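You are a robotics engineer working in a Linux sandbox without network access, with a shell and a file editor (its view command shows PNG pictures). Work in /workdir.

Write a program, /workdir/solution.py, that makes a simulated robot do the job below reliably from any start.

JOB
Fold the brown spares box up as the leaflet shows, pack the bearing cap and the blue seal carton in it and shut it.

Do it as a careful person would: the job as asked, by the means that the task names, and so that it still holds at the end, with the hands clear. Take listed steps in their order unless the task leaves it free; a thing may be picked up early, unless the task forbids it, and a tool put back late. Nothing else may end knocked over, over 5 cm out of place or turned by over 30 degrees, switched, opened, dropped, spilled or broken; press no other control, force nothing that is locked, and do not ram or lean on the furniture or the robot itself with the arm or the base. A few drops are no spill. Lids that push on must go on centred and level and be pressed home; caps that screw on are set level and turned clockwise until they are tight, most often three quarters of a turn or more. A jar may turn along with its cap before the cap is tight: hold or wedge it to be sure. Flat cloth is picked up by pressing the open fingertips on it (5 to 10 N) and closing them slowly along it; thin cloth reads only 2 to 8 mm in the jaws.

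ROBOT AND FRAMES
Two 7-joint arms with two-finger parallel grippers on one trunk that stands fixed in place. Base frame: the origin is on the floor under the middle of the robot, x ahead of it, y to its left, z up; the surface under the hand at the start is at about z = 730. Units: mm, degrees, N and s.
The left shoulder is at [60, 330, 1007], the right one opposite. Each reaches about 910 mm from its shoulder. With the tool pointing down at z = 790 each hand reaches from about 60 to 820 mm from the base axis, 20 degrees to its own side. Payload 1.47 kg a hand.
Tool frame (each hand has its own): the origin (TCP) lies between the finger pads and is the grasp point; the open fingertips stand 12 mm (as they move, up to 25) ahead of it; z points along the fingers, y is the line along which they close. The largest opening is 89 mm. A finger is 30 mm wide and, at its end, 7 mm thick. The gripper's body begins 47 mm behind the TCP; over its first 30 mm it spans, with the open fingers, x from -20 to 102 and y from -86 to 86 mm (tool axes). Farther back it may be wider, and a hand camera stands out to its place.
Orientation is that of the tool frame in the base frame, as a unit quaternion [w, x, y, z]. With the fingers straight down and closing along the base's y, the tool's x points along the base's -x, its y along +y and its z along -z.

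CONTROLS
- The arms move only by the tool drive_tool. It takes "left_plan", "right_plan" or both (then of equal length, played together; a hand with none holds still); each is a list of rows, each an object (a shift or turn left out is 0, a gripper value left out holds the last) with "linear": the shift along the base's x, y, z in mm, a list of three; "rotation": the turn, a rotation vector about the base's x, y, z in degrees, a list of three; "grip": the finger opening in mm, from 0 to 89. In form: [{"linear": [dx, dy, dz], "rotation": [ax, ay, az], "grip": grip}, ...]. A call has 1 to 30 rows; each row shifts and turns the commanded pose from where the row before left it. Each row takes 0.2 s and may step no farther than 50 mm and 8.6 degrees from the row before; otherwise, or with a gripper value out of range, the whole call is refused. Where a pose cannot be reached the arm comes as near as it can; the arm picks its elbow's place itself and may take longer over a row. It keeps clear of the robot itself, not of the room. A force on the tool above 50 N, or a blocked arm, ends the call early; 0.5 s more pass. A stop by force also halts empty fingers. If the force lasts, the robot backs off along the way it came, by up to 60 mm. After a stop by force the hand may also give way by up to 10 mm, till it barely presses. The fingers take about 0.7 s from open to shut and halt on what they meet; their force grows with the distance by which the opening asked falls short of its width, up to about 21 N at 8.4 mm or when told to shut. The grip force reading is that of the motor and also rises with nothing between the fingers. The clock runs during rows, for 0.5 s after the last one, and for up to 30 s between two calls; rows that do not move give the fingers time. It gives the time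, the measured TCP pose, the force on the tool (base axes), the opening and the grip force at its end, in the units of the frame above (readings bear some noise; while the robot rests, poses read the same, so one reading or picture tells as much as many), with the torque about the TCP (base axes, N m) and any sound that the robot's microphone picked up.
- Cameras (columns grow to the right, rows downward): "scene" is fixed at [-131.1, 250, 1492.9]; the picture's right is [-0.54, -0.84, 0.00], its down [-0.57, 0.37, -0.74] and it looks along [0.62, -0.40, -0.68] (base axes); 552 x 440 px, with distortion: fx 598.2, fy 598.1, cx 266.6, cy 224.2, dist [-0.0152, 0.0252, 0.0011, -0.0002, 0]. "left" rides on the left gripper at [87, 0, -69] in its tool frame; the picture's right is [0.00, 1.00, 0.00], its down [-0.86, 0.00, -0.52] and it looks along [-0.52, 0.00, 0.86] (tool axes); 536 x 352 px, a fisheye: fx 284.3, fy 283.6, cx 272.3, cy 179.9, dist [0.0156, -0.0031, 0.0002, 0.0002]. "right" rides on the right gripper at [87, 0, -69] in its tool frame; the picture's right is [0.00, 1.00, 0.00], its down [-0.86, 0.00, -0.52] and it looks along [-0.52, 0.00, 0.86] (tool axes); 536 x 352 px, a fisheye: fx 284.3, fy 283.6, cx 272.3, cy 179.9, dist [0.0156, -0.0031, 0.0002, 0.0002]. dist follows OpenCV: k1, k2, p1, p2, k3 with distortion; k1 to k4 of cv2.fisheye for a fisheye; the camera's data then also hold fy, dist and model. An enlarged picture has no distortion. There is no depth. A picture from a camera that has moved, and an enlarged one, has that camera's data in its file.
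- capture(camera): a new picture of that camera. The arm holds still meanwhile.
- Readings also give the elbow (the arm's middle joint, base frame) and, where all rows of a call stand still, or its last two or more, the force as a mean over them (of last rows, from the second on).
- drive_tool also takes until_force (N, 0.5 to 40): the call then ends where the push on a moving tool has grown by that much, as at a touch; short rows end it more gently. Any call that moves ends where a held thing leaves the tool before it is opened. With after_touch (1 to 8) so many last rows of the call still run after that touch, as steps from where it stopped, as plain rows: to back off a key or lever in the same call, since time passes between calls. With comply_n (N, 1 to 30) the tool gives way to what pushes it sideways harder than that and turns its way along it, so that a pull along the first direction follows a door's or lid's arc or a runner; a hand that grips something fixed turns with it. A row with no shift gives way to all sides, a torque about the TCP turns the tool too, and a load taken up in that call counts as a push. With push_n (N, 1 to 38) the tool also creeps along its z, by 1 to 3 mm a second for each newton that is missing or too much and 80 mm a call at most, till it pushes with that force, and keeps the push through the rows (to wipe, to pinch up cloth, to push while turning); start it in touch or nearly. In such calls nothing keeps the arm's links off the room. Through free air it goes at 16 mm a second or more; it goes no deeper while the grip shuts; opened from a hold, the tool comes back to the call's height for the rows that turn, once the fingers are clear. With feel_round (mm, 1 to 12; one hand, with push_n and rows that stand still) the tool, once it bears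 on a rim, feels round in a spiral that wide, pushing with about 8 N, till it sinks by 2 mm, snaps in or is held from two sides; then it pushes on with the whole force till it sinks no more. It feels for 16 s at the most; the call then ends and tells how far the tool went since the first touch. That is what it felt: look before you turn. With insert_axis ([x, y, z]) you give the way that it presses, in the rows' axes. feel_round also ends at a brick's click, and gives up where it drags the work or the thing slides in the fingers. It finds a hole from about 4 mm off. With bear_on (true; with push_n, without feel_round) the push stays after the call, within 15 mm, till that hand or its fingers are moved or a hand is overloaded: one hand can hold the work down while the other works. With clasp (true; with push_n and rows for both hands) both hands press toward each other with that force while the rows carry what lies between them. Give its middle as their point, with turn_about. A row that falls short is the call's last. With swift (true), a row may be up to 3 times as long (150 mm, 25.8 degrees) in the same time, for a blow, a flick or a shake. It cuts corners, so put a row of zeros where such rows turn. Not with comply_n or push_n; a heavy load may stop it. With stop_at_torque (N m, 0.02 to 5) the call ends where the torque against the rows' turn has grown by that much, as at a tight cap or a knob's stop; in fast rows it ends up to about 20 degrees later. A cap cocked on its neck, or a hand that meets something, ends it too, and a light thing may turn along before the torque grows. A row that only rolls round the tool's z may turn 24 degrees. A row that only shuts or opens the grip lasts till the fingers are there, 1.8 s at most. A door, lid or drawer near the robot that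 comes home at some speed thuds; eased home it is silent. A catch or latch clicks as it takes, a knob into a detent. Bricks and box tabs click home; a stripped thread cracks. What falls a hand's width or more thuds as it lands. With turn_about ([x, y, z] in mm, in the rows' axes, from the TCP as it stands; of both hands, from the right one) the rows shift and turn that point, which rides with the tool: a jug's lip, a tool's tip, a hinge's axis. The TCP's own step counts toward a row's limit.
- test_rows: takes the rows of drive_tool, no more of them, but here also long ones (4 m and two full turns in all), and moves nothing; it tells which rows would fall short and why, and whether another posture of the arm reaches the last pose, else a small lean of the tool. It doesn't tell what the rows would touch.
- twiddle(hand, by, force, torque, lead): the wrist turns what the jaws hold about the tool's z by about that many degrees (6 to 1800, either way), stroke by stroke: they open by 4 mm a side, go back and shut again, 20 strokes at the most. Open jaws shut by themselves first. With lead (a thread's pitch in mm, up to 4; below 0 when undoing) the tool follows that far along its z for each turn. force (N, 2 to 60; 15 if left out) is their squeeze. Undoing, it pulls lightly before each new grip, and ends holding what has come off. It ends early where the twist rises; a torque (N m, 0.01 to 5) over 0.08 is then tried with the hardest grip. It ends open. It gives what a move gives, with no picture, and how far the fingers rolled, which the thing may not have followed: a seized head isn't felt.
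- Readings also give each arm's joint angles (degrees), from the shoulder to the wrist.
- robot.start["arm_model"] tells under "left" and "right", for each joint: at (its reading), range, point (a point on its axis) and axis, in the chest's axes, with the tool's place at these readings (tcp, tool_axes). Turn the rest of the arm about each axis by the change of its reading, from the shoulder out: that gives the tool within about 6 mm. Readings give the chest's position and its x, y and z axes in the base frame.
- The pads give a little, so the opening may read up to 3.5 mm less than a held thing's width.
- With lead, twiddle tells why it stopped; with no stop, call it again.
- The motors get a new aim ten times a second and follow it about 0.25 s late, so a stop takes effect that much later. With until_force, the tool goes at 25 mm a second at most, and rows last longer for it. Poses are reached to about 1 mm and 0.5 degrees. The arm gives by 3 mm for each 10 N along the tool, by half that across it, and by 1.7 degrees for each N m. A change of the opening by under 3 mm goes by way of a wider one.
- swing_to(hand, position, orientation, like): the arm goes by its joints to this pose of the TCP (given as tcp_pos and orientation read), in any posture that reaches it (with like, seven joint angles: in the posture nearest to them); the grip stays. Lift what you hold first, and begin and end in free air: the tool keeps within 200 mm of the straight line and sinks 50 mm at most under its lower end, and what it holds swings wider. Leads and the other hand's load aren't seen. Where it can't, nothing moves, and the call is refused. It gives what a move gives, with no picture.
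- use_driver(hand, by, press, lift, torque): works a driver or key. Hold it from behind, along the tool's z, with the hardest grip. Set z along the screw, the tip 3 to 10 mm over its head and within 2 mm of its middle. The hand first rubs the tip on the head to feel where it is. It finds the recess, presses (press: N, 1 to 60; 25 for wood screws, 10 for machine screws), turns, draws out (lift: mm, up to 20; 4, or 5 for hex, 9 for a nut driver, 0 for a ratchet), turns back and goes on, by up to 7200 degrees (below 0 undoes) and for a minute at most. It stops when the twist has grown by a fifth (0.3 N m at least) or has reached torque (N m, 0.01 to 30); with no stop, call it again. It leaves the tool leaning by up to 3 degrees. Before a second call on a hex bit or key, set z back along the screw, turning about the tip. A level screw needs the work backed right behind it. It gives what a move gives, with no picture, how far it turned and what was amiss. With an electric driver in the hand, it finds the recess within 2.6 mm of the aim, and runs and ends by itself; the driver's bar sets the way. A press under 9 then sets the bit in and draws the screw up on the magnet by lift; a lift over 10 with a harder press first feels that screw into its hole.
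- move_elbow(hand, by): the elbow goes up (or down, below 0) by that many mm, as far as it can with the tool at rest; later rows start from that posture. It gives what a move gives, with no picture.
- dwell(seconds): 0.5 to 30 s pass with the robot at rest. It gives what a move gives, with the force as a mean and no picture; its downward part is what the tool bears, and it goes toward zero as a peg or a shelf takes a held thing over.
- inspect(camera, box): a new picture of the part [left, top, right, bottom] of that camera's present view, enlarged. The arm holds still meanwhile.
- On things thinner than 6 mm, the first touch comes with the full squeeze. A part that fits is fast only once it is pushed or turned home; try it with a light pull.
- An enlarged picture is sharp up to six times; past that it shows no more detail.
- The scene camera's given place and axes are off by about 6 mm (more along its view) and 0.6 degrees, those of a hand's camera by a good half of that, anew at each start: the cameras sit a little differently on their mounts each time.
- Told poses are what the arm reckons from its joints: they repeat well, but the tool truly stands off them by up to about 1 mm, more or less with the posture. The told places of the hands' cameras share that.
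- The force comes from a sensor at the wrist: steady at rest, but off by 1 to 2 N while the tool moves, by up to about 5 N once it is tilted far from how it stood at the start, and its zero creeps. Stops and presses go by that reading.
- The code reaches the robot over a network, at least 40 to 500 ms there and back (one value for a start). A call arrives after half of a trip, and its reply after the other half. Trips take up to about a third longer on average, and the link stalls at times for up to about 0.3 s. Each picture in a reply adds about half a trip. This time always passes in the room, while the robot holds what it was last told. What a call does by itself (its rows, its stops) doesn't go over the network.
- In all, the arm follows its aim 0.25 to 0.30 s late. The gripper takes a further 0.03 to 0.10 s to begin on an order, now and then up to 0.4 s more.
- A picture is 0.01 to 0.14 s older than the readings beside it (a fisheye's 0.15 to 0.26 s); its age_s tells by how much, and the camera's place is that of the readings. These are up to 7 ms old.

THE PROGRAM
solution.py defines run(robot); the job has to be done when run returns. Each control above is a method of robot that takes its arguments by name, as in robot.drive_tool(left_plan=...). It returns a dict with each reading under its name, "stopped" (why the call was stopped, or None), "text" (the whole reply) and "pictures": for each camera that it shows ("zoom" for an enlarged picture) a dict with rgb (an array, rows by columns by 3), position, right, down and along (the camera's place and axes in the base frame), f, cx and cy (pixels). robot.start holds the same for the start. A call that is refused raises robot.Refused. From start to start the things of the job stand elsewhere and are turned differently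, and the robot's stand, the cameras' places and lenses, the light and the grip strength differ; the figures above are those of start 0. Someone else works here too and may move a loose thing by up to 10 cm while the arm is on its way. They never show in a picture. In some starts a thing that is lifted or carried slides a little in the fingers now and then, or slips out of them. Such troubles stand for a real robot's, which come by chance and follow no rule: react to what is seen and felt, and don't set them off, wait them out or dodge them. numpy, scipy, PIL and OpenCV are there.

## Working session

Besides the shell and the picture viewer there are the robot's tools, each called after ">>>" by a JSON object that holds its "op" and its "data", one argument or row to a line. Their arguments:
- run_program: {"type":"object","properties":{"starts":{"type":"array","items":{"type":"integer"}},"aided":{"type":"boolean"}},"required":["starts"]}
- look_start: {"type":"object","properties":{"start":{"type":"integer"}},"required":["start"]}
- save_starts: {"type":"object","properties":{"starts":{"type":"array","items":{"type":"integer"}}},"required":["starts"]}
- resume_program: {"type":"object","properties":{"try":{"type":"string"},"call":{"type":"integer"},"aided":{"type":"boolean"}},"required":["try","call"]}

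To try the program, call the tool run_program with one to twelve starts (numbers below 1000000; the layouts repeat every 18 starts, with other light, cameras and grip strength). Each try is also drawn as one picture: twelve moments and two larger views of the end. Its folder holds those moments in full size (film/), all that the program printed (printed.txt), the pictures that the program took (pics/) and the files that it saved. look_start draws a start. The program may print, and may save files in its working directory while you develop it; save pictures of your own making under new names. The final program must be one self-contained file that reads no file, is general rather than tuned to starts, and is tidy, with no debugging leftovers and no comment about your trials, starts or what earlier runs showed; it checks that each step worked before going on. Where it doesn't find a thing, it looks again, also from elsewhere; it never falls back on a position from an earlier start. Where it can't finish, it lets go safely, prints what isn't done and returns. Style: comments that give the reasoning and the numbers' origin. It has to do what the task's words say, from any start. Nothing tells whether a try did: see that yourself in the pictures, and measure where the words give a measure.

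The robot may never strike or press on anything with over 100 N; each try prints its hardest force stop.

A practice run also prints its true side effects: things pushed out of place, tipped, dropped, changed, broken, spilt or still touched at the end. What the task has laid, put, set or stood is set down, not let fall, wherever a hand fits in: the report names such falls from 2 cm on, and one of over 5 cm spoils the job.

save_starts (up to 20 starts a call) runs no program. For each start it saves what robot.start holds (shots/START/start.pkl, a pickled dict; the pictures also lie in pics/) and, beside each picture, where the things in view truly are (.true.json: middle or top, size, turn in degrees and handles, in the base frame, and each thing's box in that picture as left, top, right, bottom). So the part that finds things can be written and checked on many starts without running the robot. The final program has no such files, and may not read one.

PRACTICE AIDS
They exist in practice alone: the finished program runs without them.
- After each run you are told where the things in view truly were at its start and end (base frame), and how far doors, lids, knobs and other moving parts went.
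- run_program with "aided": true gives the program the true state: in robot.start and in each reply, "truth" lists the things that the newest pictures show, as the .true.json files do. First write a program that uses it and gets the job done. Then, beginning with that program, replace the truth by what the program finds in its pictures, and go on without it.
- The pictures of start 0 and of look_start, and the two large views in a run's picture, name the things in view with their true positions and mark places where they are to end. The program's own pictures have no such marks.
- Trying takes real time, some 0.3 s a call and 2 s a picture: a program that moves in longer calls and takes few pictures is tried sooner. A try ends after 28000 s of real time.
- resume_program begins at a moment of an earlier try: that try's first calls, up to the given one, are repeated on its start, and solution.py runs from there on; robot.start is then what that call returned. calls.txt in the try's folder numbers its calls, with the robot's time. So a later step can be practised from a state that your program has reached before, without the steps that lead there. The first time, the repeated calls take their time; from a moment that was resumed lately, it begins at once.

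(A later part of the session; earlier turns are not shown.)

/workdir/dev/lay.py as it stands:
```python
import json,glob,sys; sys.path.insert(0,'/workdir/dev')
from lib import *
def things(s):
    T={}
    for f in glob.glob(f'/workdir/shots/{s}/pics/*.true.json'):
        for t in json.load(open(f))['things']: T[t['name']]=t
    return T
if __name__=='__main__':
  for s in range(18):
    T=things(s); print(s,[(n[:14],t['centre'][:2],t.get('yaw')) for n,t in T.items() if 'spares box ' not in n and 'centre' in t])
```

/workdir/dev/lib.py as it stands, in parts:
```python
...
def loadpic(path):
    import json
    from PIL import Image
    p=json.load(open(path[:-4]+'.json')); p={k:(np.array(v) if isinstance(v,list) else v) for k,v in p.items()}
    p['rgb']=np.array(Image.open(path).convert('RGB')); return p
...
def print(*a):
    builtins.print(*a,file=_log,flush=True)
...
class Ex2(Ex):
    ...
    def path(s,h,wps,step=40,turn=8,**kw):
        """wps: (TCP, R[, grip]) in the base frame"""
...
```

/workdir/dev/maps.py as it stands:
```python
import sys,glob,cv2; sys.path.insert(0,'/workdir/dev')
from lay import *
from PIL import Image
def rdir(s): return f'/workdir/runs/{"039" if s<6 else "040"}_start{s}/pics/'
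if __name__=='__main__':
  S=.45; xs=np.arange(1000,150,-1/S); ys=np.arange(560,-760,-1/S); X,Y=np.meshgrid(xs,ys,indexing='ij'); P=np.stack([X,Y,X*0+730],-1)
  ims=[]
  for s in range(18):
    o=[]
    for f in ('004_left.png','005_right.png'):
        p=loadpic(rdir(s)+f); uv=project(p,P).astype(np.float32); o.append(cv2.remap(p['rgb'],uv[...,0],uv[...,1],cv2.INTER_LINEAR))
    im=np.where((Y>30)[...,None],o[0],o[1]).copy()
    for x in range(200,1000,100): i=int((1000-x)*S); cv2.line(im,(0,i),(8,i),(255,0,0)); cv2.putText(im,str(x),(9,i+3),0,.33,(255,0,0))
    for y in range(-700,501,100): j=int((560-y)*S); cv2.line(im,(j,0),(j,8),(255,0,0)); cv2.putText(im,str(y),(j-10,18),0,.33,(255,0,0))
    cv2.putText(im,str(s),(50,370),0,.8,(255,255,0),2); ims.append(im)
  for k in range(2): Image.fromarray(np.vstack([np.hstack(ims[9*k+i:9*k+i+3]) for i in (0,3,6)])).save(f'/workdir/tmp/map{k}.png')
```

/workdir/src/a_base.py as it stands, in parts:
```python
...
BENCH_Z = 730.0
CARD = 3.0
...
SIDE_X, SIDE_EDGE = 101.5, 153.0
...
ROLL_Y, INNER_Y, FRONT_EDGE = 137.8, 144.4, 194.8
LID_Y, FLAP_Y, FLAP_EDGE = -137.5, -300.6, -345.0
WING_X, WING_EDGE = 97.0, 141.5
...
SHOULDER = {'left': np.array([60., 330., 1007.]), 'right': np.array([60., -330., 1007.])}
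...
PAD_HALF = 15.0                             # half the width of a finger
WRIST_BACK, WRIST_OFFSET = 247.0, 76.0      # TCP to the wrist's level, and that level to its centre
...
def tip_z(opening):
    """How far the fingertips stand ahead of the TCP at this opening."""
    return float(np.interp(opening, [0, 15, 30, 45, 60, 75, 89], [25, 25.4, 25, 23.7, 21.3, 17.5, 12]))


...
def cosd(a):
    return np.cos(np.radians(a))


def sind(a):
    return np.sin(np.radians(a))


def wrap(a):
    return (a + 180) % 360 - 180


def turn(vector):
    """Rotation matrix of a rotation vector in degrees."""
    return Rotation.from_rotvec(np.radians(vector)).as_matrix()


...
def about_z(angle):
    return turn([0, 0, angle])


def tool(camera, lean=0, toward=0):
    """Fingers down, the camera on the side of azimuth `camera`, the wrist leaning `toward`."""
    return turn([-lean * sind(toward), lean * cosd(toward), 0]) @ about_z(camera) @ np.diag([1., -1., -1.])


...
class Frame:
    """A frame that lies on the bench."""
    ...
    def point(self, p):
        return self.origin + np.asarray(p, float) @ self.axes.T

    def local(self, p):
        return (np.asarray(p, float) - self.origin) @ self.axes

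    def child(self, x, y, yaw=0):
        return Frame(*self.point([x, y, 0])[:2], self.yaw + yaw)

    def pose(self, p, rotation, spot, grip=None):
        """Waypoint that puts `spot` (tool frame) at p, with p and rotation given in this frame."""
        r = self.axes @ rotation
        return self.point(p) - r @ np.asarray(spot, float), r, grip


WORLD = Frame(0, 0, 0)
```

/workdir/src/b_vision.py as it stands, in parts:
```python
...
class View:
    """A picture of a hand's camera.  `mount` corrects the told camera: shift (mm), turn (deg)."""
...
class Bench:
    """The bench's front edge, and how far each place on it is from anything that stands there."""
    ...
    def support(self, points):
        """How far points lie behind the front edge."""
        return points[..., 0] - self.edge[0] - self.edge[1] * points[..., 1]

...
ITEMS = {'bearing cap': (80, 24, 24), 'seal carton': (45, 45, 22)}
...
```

View /workdir/tmp/a.png

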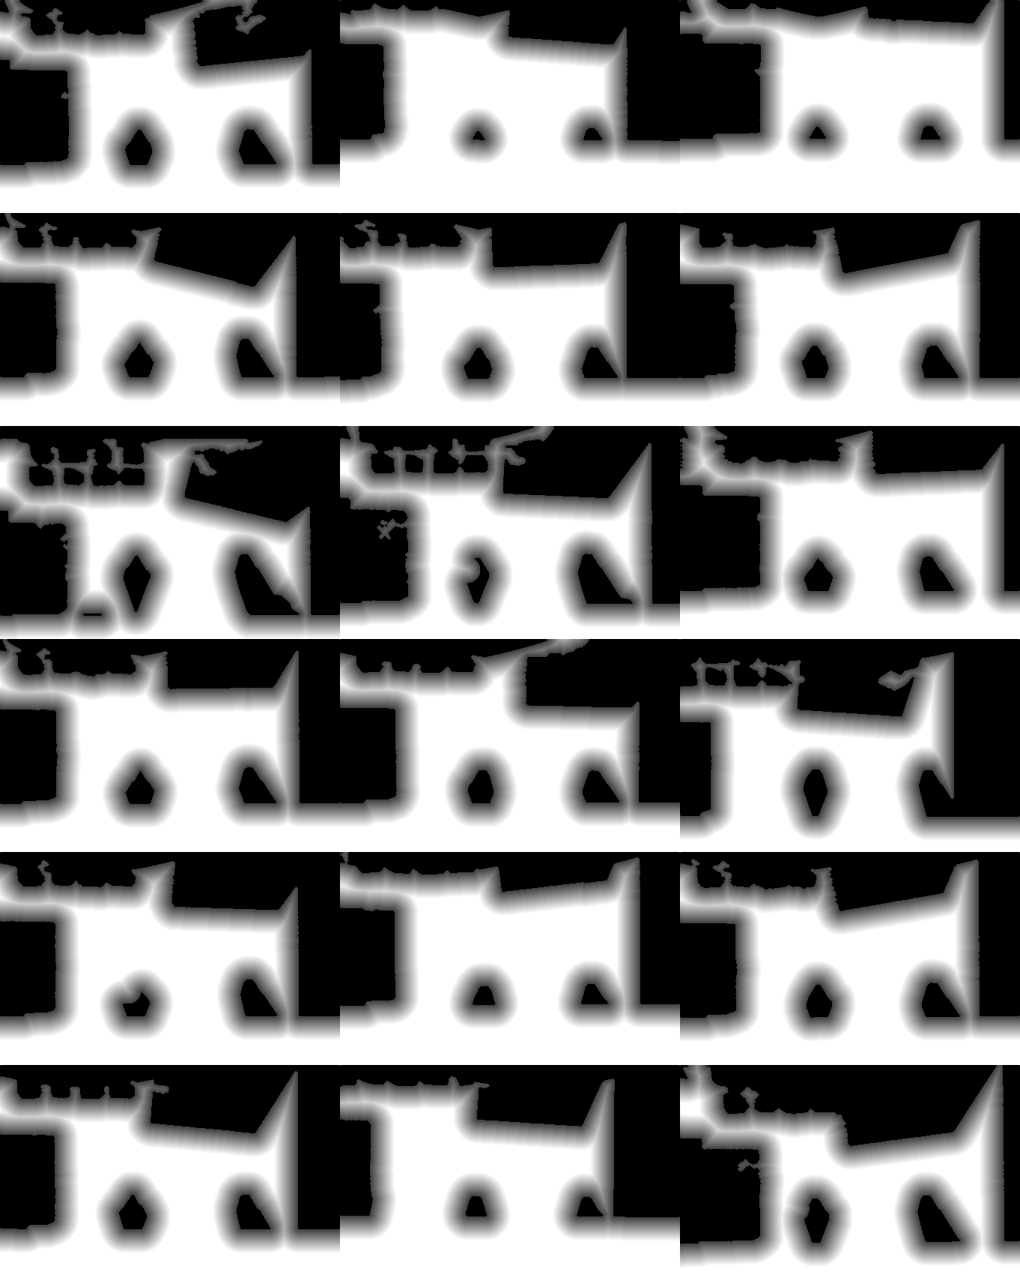

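```bash
cd /workdir
cat > src/c_plan.py <<'E'
# ---------------------------------------------------------------------------------------------
# Where the box should stand for a step
# ---------------------------------------------------------------------------------------------
SCOOP_OPENING = 75.0            # at this opening a pad's lower corner is the finger's lowest point
SCOOP_LEAN = 20.0               # the pad leans back by this much so that the edge rides on it
HOLD_LEAN = 24.0                # a holding hand leans out of the working hand's way


class Panel:
    """A flat panel to be scooped up.  Its own frame lies on its crease, -x toward its free edge."""

    def __init__(self, hand, crease, outward, length, along, camera, room):
        self.hand, self.crease, self.yaw, self.length = hand, crease, outward - 180, length
        self.along = along      # where along the edge it is taken
        self.camera = camera    # the hand's camera is on the +y (1) or -y (-1) side of that frame
        self.room = room        # what the hand needs beyond the edge

    def frame(self, box):
        return box.child(*self.crease, self.yaw)

    def rotation(self, roll, lean, yaw=0):
        """Jaws across the edge: rolled along it, leaning back from it and turned about the vertical."""
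        return about_z(yaw * self.camera) @ turn([0, -lean, 0]) @ tool(90 * self.camera, roll, -90 * self.camera)

    def corner(self, x, opening=SCOOP_OPENING):
        """A lower corner of the outer finger's pad, in the tool frame."""
        return np.array([x, -self.camera * opening / 2, tip_z(opening) - 0.5])


# The working hand's camera always points away from the holding hand.
PANELS = {'front': Panel('left', (0, INNER_Y), 90, FRONT_EDGE - INNER_Y, 0, 1, 30),
          'flap': Panel('right', (0, FLAP_Y), -90, FLAP_Y - FLAP_EDGE, 0, -1, 30)}
for _s in (1, -1):
    PANELS['side', _s] = Panel('right', (_s * SIDE_X, 0), 90 - 90 * _s, SIDE_EDGE - SIDE_X, 45 * _s, _s, 45)
    PANELS['wing', _s] = Panel('right', (_s * WING_X, -232), 90 - 90 * _s, WING_EDGE - WING_X, 12 * _s, _s, 45)

# Hand, place and lean's azimuth of the fingertips that hold the card down.
HOLDS = {'base front': ('left', (0, 55), 110), 'base back': ('right', (0, -35), -90),
         'lid': ('left', (0, -150), 100), 'base middle': ('left', (0, 30), 100)}
TIPS = np.array([0, 0, 25.])


def holding_tool(name):
    hand, _, toward = HOLDS[name]
    return tool(90 if hand == 'left' else -90, HOLD_LEAN, toward)


def outline(folded):
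    """Points round the card that still lies flat, and round the tray."""
    rings = [[(-105, 90), (105, 90), (105, -138), (99, -303), (-99, -303), (-105, -138), (-105, 90)]]
    if 'front' not in folded:
        rings.append([(-104, 90), (-100, 198), (100, 198), (104, 90)])
    if 'flap' not in folded:
        rings.append([(-93, -303), (-81, -345), (81, -345), (93, -303)])
    for s in (1, -1):
        wide = 108 if ('side', s) in folded else SIDE_EDGE
        if ('ears', s) not in folded:
            rings.append([(s * 104, 142), (s * wide, 138), (s * wide, -138), (s * 104, -142)])
        if ('wing', s) not in folded:
            rings.append([(s * 99, -144), (s * 141, -185), (s * 141, -277), (s * 99, -294)])
    return [np.linspace(a, b, 2 + int(np.hypot(a[0] - b[0], a[1] - b[1]) / 25))
            for ring in rings for a, b in zip(ring, ring[1:])]


class Needs:
    """What a step asks of the box's place, all in the box frame."""

    def __init__(self):
        self.poses = []         # (hand, TCP, rotation) that must be in reach
        self.supported = [(x, y) for x in (-95, 95) for y in (-80, 80)]     # points over the bench
        self.free = []          # (x, y, radius) that must be clear

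    def reach(self, hand, p, rotation, spot=TIPS, frame=WORLD):
        tcp, rotation, _ = frame.pose(p, rotation, spot)
        self.poses.append((hand, tcp - WORLD.origin, rotation))

    def hold(self, name):
        hand, place, _ = HOLDS[name]
        self.reach(hand, [*place, CARD], holding_tool(name))
        self.reach(hand, [*place, 110], holding_tool(name))

    def scoop(self, name):
        panel = PANELS[name]
        frame, edge, y = panel.frame(WORLD), -panel.length, panel.along
        for x, z, roll, lean, yaw in ((edge - 8, 0, 5, 3, 4), (edge - 8, 110, 5, 3, 4),
                                      (edge + 12, 15, -13, SCOOP_LEAN, -4), (-22, 38, 0, SCOOP_LEAN, 0),
                                      (42, 15, 0, 0, 0)):
            self.reach(panel.hand, [x, y, z], panel.rotation(roll, lean, yaw), panel.corner(0), frame)
        self.supported += [frame.point([edge - 8, y + d, 0])[:2] for d in (-PAD_HALF, PAD_HALF)]
        self.free += [(*frame.point([edge, y + d, 0])[:2], panel.room) for d in (-PAD_HALF, PAD_HALF)]


def needs_of(step):
    needs = Needs()
    kind, s = step if isinstance(step, tuple) else (step, 0)
    if kind == 'side':
        needs.hold('base front')
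        needs.scoop(step)
    elif kind == 'ears':                            # s: front (1) or back (-1)
        needs.hold('base back' if s > 0 else 'base front')
        for x in (1, -1):
            for p in ((148 * x, 90 * s, 14), (148 * x, 90 * s, 100), (90 * x, 135 * s, 14), (70 * x, 50 * s, 14)):
                needs.reach('left' if s > 0 else 'right', p, tool(90 * s))
            needs.free += [(148 * x, 90 * s, 28), (120 * x, 135 * s, 24)]
    elif kind == 'front':
        needs.hold('base back')
        needs.scoop(step)
        needs.reach('left', (0, 45, 50), tool(0, -5, 90))
    elif kind in ('flap', 'wing'):
        needs.hold('lid')
        needs.scoop(step)
        needs.supported += [(x, y) for x in (-80, 80) for y in (-145, -285)]
    else:                                           # raising the lid, packing and shutting
        needs.hold('base middle')
        needs.reach('right', (0, -300, 14), tool(0))
        needs.reach('right', (0, -345, 8), tool(0, 35, -90))
        needs.reach('right', (0, 25, 52), tool(0, 10, -90))
        needs.reach('right', (0, -90, 190), tool(0, 10, -90))
        needs.supported.append((0, -345))
        needs.free.append((0, -350, 30))
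        for x in (-45, 45):
            needs.reach('left', (x, -5, 100), tool(0, 8, 120))
    return needs


def wrist_distance(hand, tcp, fingers):
    """From the shoulder to the wrist's centre, which lies beside the tool's axis, toward the shoulder."""
    d = tcp - WRIST_BACK * fingers - SHOULDER[hand]
    along = (d * fingers).sum(-1)
    across = np.sqrt(np.maximum((d * d).sum(-1) - along ** 2, 0))
    return np.hypot(across - WRIST_OFFSET, along)


def wrist_roll(hand, tcp, rotation):
    """The camera's azimuth counted from straight away from the shoulder: the last joint's angle."""
    d = tcp - WRIST_BACK * rotation[..., 2] - SHOULDER[hand]
    return wrap(np.degrees(np.arctan2(rotation[..., 1, 0], rotation[..., 0, 0]) - np.arctan2(d[..., 1], d[..., 0])))


def reach_margin(hand, tcp, rotation):
    """mm to spare: the elbow works between 135 and 649 mm, the last joint up to 175 degrees."""
    distance = wrist_distance(hand, tcp, rotation[..., 2])
    return np.minimum(np.minimum(632 - distance, distance - 160), 2 * (163 - np.abs(wrist_roll(hand, tcp, rotation))))


class Planner:
    """Rates poses of the box (rows of x, y, yaw) by the mm they leave to spare."""

    ENOUGH, AMPLE = 0.0, 12.0

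    def __init__(self, bench, items):
        self.bench, self.items = bench, items

    @staticmethod
    def _placed(poses, p):
        c, s = cosd(poses[:, 2]), sind(poses[:, 2])
        return np.stack([poses[:, 0] + c * p[0] - s * p[1], poses[:, 1] + s * p[0] + c * p[1],
                         np.full(len(poses), BENCH_Z + (p[2] if len(p) > 2 else 0))], -1)

    def _room(self, points, beside_items=0):
        room = self.bench.room(points)
        for name, item in self.items.items():
            over = np.maximum(np.abs(item.local(points)[:, :2]) - np.array(ITEMS[name][:2]) / 2, 0)
            room = np.minimum(room, np.hypot(*over.T) + beside_items)
        return room

    def clearance(self, poses, folded):
        return np.min([self._room(self._placed(poses, p)) for edge in outline(folded) for p in edge], 0)

    def margin(self, poses, needs):
        turns = Rotation.from_euler('z', poses[:, 2:], degrees=True).as_matrix()
        margins = [reach_margin(hand, self._placed(poses, p), turns @ r) for hand, p, r in needs.poses]
        margins += [self.bench.support(self._placed(poses, p)) - 3 for p in needs.supported]
        # The items are lower than the finger's linkage, so only the finger itself needs room there.
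        margins += [self._room(self._placed(poses, (x, y)), max(0, r - 24)) - r for x, y, r in needs.free]
        return np.min(margins, 0)

    def suits(self, box, step):
        return self.margin(np.array([list(box)]), needs_of(step))[0]

    def better_place(self, box, folded, steps, handle):
        """A pose that suits the first of the steps and as many after it as can be, and to which the
        box can slide straight without touching anything.  handle: what the sliding hand needs."""
        here = np.array(list(box))
        poses = np.stack(np.meshgrid(here[0] + np.arange(-160, 161, 8), here[1] + np.arange(-160, 321, 10),
                                     np.arange(-30, 31, 3), indexing='ij'), -1).reshape(-1, 3)
        spare = np.minimum(self.margin(poses, handle), self.margin(poses, needs_of(steps[0])))
        poses, spare = poses[spare > -25], spare[spare > -25]
        if len(poses):
            start = self.clearance(here[None], folded)[0]
            clear = np.ones(len(poses), bool)
            for t in (1, 0.8, 0.6, 0.4, 0.25, 0.12):
                gap = self.clearance(here + t * (poses[clear] - here), folded)
                clear[clear] = gap >= (12 if t == 1 else min(start - 2, 6))
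                if not clear.any():
                    return None
            poses, spare = poses[clear], spare[clear]
        if not len(poses):
            return None
        for step in steps[1:]:
            also = np.minimum(spare, self.margin(poses, needs_of(step)))
            good = also >= self.ENOUGH + 6          # the card creeps a few mm with each fold
            if not good.any():
                break
            poses, spare = poses[good], also[good]
        way = np.hypot(*(poses - here)[:, :2].T) + 2 * np.abs(poses[:, 2] - here[2])
        return Frame(*poses[np.argmax(np.minimum(spare, 2 * self.AMPLE) - 0.03 * way)])


E
cat > dev/t3.py <<'E'
import sys,time; sys.path.insert(0,'/workdir/dev')
from maps import rdir,things,loadpic,pickle,Image
exec(''.join(open('/workdir/src/'+f).read() for f in ('a_base.py','b_vision.py','c_plan.py')))
np.set_printoptions(precision=0,suppress=True,linewidth=200)
def handle(s):
    n=Needs(); n.reach('right',(103*s,-20,20),tool(-90)); n.reach('right',(103*s,-20,110),tool(-90)); return n
for s in range(18):
    V=[View(loadpic(rdir(s)+f)) for f in ('004_left.png','005_right.png')]; T=things(s)
    t=T['brown spares box']; box=Frame(*t['centre'][:2],wrap(t['yaw']+180))
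    its={n:Frame(*T[tn]['centre'][:2],T[tn]['yaw']) for n,tn in (('bearing cap','bearing cap'),('seal carton','blue seal carton'))}
    b=Bench(V,box,its.values()); taken=b.distance==0
    row=taken[np.argmin(abs(b.XS-500))]; free=np.where(~row&(b.YS<200)&(b.YS>-800))[0]; lo=free.min()
    taken[np.ix_(b.XS<470,(np.arange(len(b.YS))>=lo)&(b.YS<205))]=False
    b.distance=ndimage.distance_transform_edt(~taken)*3
    P=Planner(b,its); m={k:P.suits(box,('side',k)) for k in (1,-1)}; first=max(m,key=m.get)
    steps=[('side',first),('side',-first),('ears',-1),('ears',1),'front','flap',('wing',1),('wing',-1),'lid']
    folded=set(); o=f'{s} E{b.edge[0]:.0f} {np.array(list(box))} sides{np.array([m[1],m[-1]])} '; t0=time.time()
    for i,st in enumerate(steps):
        mm=P.suits(box,st)
        if i and mm<0:
            k=max([k for k in (1,-1) if ('side',k) in folded],key=lambda k:P.margin(np.array([list(box)]),handle(k))[0])
            nb=P.better_place(box,folded,steps[i:],handle(k))
            if nb is None: o+=' NONE'
            else: box=nb; o+=f' >{np.array(list(box))}'; mm=P.suits(box,st)
        o+=f' {"".join(str(x)[:2] for x in st) if isinstance(st,tuple) else st[:2]}:{mm:.0f}'; folded.add(st)
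    print(' '.join(o.split()),f'{time.time()-t0:.1f}s')
E
python3 dev/t3.py
```

```text
0 E277 [ 436. -212. 11.] sides[ 24. -20.] si1:24 >[ 476. -192. 9.] si-1:15 ea-1:23 ea1:7 fr:11 fl:5 wi1:1 wi-1:5 li:38 0.5s
1 E377 [540. -25. -6.] sides[ 7. -7.] si1:7 >[548. -55. 3.] si-1:9 ea-1:32 ea1:7 fr:54 fl:57 wi1:21 wi-1:31 li:69 0.4s
2 E382 [ 635. -262. 6.] sides[-72. 20.] si-1:20 >[ 555. -252. -3.] si1:24 ea-1:62 >[ 483. -262. 15.] ea1:-15 >[ 523. -192. 18.] fr:24 >[ 507. -162. 9.] fl:10 wi1:10 wi-1:10 li:16 1.0s
3 E285 [ 455. -123. 17.] sides[25. 20.] si1:25 si-1:20 ea-1:25 >[463. -93. 6.] ea1:24 fr:52 fl:35 wi1:21 wi-1:25 li:60 0.5s
4 E270 [ 442. -197. 13.] sides[ 22. -10.] si1:22 >[ 490. -127. 6.] si-1:36 ea-1:60 ea1:25 fr:36 fl:35 wi1:35 wi-1:35 li:58 0.6s
5 E274 [ 462. -151. -7.] sides[74. -3.] si1:74 >[ 478. -121. 3.] si-1:25 ea-1:61 ea1:26 fr:66 fl:40 wi1:40 wi-1:29 li:65 0.7s
6 E185 [ 417. -201. -26.] sides[ 51. -45.] si1:51 >[ 473. -141. -6.] si-1:11 ea-1:12 ea1:6 >[ 473. -161. -21.] fr:35 fl:56 wi1:34 >[ 481. -161. 0.] wi-1:26 li:58 1.2s
7 E226 [ 475. -197. -44.] sides[ 34. -25.] si1:34 >[427. 33. 12.] si-1:46 ea-1:72 ea1:23 fr:18 fl:36 wi1:15 wi-1:28 li:69 0.5s
8 E278 [ 497. -330. -14.] sides[38. 5.] si1:38 si-1:5 ea-1:38 >[ 377. -280. 0.] ea1:1 fr:1 >[ 457. -180. 3.] fl:30 wi1:30 wi-1:25 li:52 0.5s
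9 E280 [441. -4. -9.] sides[ 51. -10.] si1:51 >[465. -4. 9.] si-1:28 ea-1:75 ea1:28 fr:54 fl:42 wi1:42 wi-1:42 li:72 0.6s
10 E279 [ 487. -113. 10.] sides[21. 42.] si-1:42 si1:21 ea-1:20 ea1:16 fr:63 fl:29 >[ 455. -183. 3.] wi1:27 wi-1:24 li:51 0.5s
11 E226 [407. -27. 17.] sides[37. 18.] si1:37 si-1:18 ea-1:37 >[ 471. -147. 0.] ea1:17 fr:92 fl:24 wi1:12 wi-1:13 li:18 0.6s
12 E281 [ 567. -110. -16.] sides[-18. 41.] si-1:41 >[455. 70. 3.] si1:22 ea-1:52 ea1:43 fr:48 fl:65 wi1:65 wi-1:21 li:71 0.5s
13 E324 [ 508. -164. 9.] sides[46. 26.] si1:46 si-1:26 ea-1:48 ea1:6 fr:46 fl:8 wi1:8 wi-1:8 li:43 0.0s
14 E275 [ 493. -146. -5.] sides[47. 27.] si1:47 si-1:27 ea-1:62 >[ 477. -146. 3.] ea1:25 fr:49 fl:37 wi1:37 wi-1:33 li:60 0.5s
15 E279 [ 495. -163. -32.] sides[42. 1.] si1:42 si-1:1 ea-1:16 >[ 455. -173. 3.] ea1:20 fr:66 fl:31 wi1:24 wi-1:21 li:52 0.4s
16 E330 [520. -34. -5.] sides[15. 22.] si-1:22 si1:15 ea-1:38 ea1:22 fr:24 fl:72 wi1:33 wi-1:16 li:86 0.0s
17 E232 [ 382. -170. 17.] sides[ 3. -58.] si1:3 >[ 486. -330. -3.] si-1:16 ea-1:14 >[ 430. -210. 3.] ea1:11 fr:66 fl:19 wi1:19 wi-1:15 li:43 0.7s
```

```bash
cd /workdir; python3 - <<'E'
s=open('src/c_plan.py').read()
s=s.replace("for t in (1, 0.8, 0.6, 0.4, 0.25, 0.12):","for t in np.linspace(1, 1 / 16, 16):    # steps shorter than an item is wide")
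s=s.replace("p, tool(90 * s))","p, tool(EAR_CAMERA * s))").replace("HOLD_LEAN = 24.0 ","EAR_CAMERA = 65.0               # the camera's azimuth at the ears: off the holder and off the wrist's stop\nHOLD_LEAN = 24.0 ")
s=s.replace("b[1]) / 25))","b[1]) / 20))")
open('src/c_plan.py','w').write(s)
E
python3 dev/t3.py
```

```text
0 E277 [ 436. -212. 11.] sides[ 24. -20.] si1:24 >[ 468. -192. 9.] si-1:7 ea-1:32 ea1:22 fr:16 fl:9 wi1:7 wi-1:9 li:37 1.0s
1 E377 [540. -25. -6.] sides[ 7. -7.] si1:7 >[548. -55. 3.] si-1:9 ea-1:32 ea1:7 fr:54 fl:57 wi1:21 wi-1:31 li:69 1.1s
2 E382 [ 635. -262. 6.] sides[-72. 20.] si-1:20 >[ 555. -252. -3.] si1:24 ea-1:62 >[ 499. -272. 27.] ea1:-6 >[ 499. -172. 9.] fr:8 fl:7 wi1:7 wi-1:4 li:8 1.8s
3 E285 [ 455. -123. 17.] sides[25. 20.] si1:25 si-1:20 ea-1:25 ea1:40 fr:53 fl:10 >[ 447. -103. 9.] wi1:24 wi-1:25 li:48 1.2s
4 E270 [ 442. -197. 13.] sides[ 22. -10.] si1:22 >[ 482. -157. 9.] si-1:25 ea-1:45 ea1:31 fr:58 fl:25 wi1:25 wi-1:25 li:44 1.5s
5 E274 [ 462. -151. -7.] sides[74. -3.] si1:74 >[ 478. -141. 9.] si-1:24 ea-1:48 ea1:36 fr:91 fl:26 wi1:26 wi-1:26 li:46 1.8s
6 E185 [ 417. -201. -26.] sides[ 51. -45.] si1:51 >[ 473. -141. -6.] si-1:11 ea-1:12 ea1:6 >[ 473. -161. -21.] fr:35 fl:56 wi1:34 >[ 481. -161. 0.] wi-1:26 li:58 2.5s
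7 E226 [ 475. -197. -44.] sides[ 34. -25.] si1:34 >[403. 23. 15.] si-1:26 ea-1:56 ea1:24 fr:16 fl:25 wi1:25 wi-1:17 li:55 1.1s
8 E278 [ 497. -330. -14.] sides[38. 5.] si1:38 si-1:5 ea-1:38 >[ 409. -290. 12.] ea1:10 fr:15 >[ 449. -180. 6.] fl:24 wi1:24 wi-1:24 li:43 1.2s
9 E280 [441. -4. -9.] sides[ 51. -10.] si1:51 >[465. -4. 9.] si-1:28 ea-1:75 ea1:28 fr:54 fl:42 wi1:42 wi-1:42 li:72 1.5s
10 E279 [ 487. -113. 10.] sides[21. 42.] si-1:42 si1:21 ea-1:20 ea1:53 fr:63 fl:29 >[ 455. -183. 3.] wi1:27 wi-1:24 li:51 1.2s
11 E226 [407. -27. 17.] sides[37. 18.] si1:37 si-1:18 ea-1:37 ea1:41 fr:63 fl:14 >[375. 103. 18.] wi1:27 wi-1:26 li:30 1.5s
12 E281 [ 567. -110. -16.] sides[-18. 41.] si-1:41 >[455. 70. 3.] si1:22 ea-1:58 ea1:43 fr:48 fl:65 wi1:65 wi-1:21 li:71 1.2s
13 E324 [ 508. -164. 9.] sides[46. 26.] si1:46 si-1:26 ea-1:48 ea1:6 fr:46 fl:8 wi1:8 wi-1:8 li:43 0.0s
14 E275 [ 493. -146. -5.] sides[47. 27.] si1:47 si-1:27 ea-1:62 >[ 485. -146. 6.] ea1:26 fr:51 fl:33 wi1:33 wi-1:33 li:54 1.7s
15 E279 [ 495. -163. -32.] sides[42. 1.] si1:42 si-1:1 ea-1:66 >[ 439. -183. 6.] ea1:42 fr:55 fl:22 wi1:22 wi-1:22 li:41 1.2s
16 E330 [520. -34. -5.] sides[15. 22.] si-1:22 si1:15 ea-1:38 ea1:22 fr:24 fl:72 wi1:33 wi-1:16 li:86 0.0s
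17 E232 [ 382. -170. 17.] sides[ 3. -58.] si1:3 >[ 486. -330. -3.] si-1:16 ea-1:14 >[ 422. -200. 6.] ea1:23 fr:51 fl:18 wi1:18 wi-1:18 li:35 1.9s
```

```bash
cd /workdir && ls -la . src dev && cat src/a_base.py
```

```text
.:
total 44
drwxr-xr-x  9 agent agent 4096 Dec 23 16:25 .
drwxr-xr-x 22 root  root  4096 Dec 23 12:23 ..
drwxr-xr-x  3 agent agent 4096 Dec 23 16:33 dev
drwxr-xr-x  2 agent agent 4096 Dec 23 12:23 pics
drwxr-xr-x 57 agent agent 4096 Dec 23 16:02 runs
drwxr-xr-x 20 agent agent 4096 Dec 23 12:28 shots
-rw-r--r--  1 agent agent  520 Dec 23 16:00 solution.py
drwxr-xr-x  2 agent agent 4096 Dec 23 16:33 src
drwxr-xr-x  3 agent agent 4096 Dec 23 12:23 start0
drwxr-xr-x  2 agent agent 4096 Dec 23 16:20 tmp

dev:
total 92
drwxr-xr-x 3 agent agent  4096 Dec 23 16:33 .
drwxr-xr-x 9 agent agent  4096 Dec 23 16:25 ..
drwxr-xr-x 2 agent agent  4096 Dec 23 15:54 __pycache__
-rw-r--r-- 1 agent agent  1089 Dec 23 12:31 geo0.py
-rw-r--r-- 1 agent agent  1148 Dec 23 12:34 grip.py
-rw-r--r-- 1 agent agent   415 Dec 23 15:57 lay.py
-rw-r--r-- 1 agent agent 13109 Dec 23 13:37 lib.py
-rwxr-xr-x 1 agent agent   223 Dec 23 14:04 log.sh
-rw-r--r-- 1 agent agent  1078 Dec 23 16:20 maps.py
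-rw-r--r-- 1 agent agent  1258 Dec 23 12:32 ortho.py
-rw-r--r-- 1 agent agent   106 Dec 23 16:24 prof.py
-rw-r--r-- 1 agent agent 10345 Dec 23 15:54 steps.py
-rw-r--r-- 1 agent agent 10345 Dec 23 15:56 steps_v1.py
-rw-r--r-- 1 agent agent   599 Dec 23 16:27 t1.py
-rw-r--r-- 1 agent agent  1538 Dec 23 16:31 t2.py
-rw-r--r-- 1 agent agent  1844 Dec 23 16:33 t3.py

src:
total 40
drwxr-xr-x 2 agent agent  4096 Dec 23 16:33 .
drwxr-xr-x 9 agent agent  4096 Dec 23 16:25 ..
-rw-r--r-- 1 agent agent  3767 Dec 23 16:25 a_base.py
-rw-r--r-- 1 agent agent 14064 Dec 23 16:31 b_vision.py
-rw-r--r-- 1 agent agent 10625 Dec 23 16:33 c_plan.py
"""Fold a die-cut mailer box, pack a bearing cap and a seal carton in it and shut it."""
import cv2
import numpy as np
from scipy import ndimage
from scipy.optimize import least_squares
from scipy.spatial.transform import Rotation

# ---------------------------------------------------------------------------------------------
# Dimensions (mm).  Box frame: origin on the bench under the middle of the base panel, +y toward
# the front wall (the robot's left), +x toward the far side.  The blank's figures are measured
# from rectified top views of it, the gripper's from pictures of the fingers.
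# ---------------------------------------------------------------------------------------------
BENCH_Z = 730.0
CARD = 3.0
PIVOT_Z = 1.5                   # creases turn about the middle of the card
SIDE_X, SIDE_EDGE = 101.5, 153.0
EAR_Y, EAR_END = 83.2, 142.0
WALL_Y = 86.6                   # front wall at +, back wall at -
ROLL_Y, INNER_Y, FRONT_EDGE = 137.8, 144.4, 194.8
LID_Y, FLAP_Y, FLAP_EDGE = -137.5, -300.6, -345.0
WING_X, WING_EDGE = 97.0, 141.5
RIM_Z = 54.0

SHOULDER = {'left': np.array([60., 330., 1007.]), 'right': np.array([60., -330., 1007.])}
CAMERA_AT = np.array([87., 0., -69.])       # in the tool frame
CAMERA_TILT = 31.2                          # between the camera's axis and the tool's
PAD_HALF = 15.0                             # half the width of a finger
WRIST_BACK, WRIST_OFFSET = 247.0, 76.0      # TCP to the wrist's level, and that level to its centre
UPPER_ARM, FOREARM = 297.7, 351.2           # between joint centres, from the arm model


def tip_z(opening):
    """How far the fingertips stand ahead of the TCP at this opening."""
    return float(np.interp(opening, [0, 15, 30, 45, 60, 75, 89], [25, 25.4, 25, 23.7, 21.3, 17.5, 12]))


class Trouble(Exception):
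    """A step has not worked and cannot be put right."""


# ---------------------------------------------------------------------------------------------
# Geometry
# ---------------------------------------------------------------------------------------------
def cosd(a):
    return np.cos(np.radians(a))


def sind(a):
    return np.sin(np.radians(a))


def wrap(a):
    return (a + 180) % 360 - 180


def turn(vector):
    """Rotation matrix of a rotation vector in degrees."""
    return Rotation.from_rotvec(np.radians(vector)).as_matrix()


def turn_vector(matrix):
    return np.degrees(Rotation.from_matrix(matrix).as_rotvec())


def about_z(angle):
    return turn([0, 0, angle])


def tool(camera, lean=0, toward=0):
    """Fingers down, the camera on the side of azimuth `camera`, the wrist leaning `toward`."""
    return turn([-lean * sind(toward), lean * cosd(toward), 0]) @ about_z(camera) @ np.diag([1., -1., -1.])


def arc(y, z, radius, angle):
    """Point on a circle about a crease that runs along x."""
    return y + radius * cosd(angle), z + radius * sind(angle)


class Frame:
    """A frame that lies on the bench."""

    def __init__(self, x, y, yaw):
        self.x, self.y, self.yaw = float(x), float(y), float(yaw)
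        self.origin = np.array([x, y, BENCH_Z], float)
        self.axes = about_z(yaw)

    def __iter__(self):
        return iter((self.x, self.y, self.yaw))

    def point(self, p):
        return self.origin + np.asarray(p, float) @ self.axes.T

    def local(self, p):
        return (np.asarray(p, float) - self.origin) @ self.axes

    def child(self, x, y, yaw=0):
        return Frame(*self.point([x, y, 0])[:2], self.yaw + yaw)

    def pose(self, p, rotation, spot, grip=None):
        """Waypoint that puts `spot` (tool frame) at p, with p and rotation given in this frame."""
        r = self.axes @ rotation
        return self.point(p) - r @ np.asarray(spot, float), r, grip


WORLD = Frame(0, 0, 0)
```

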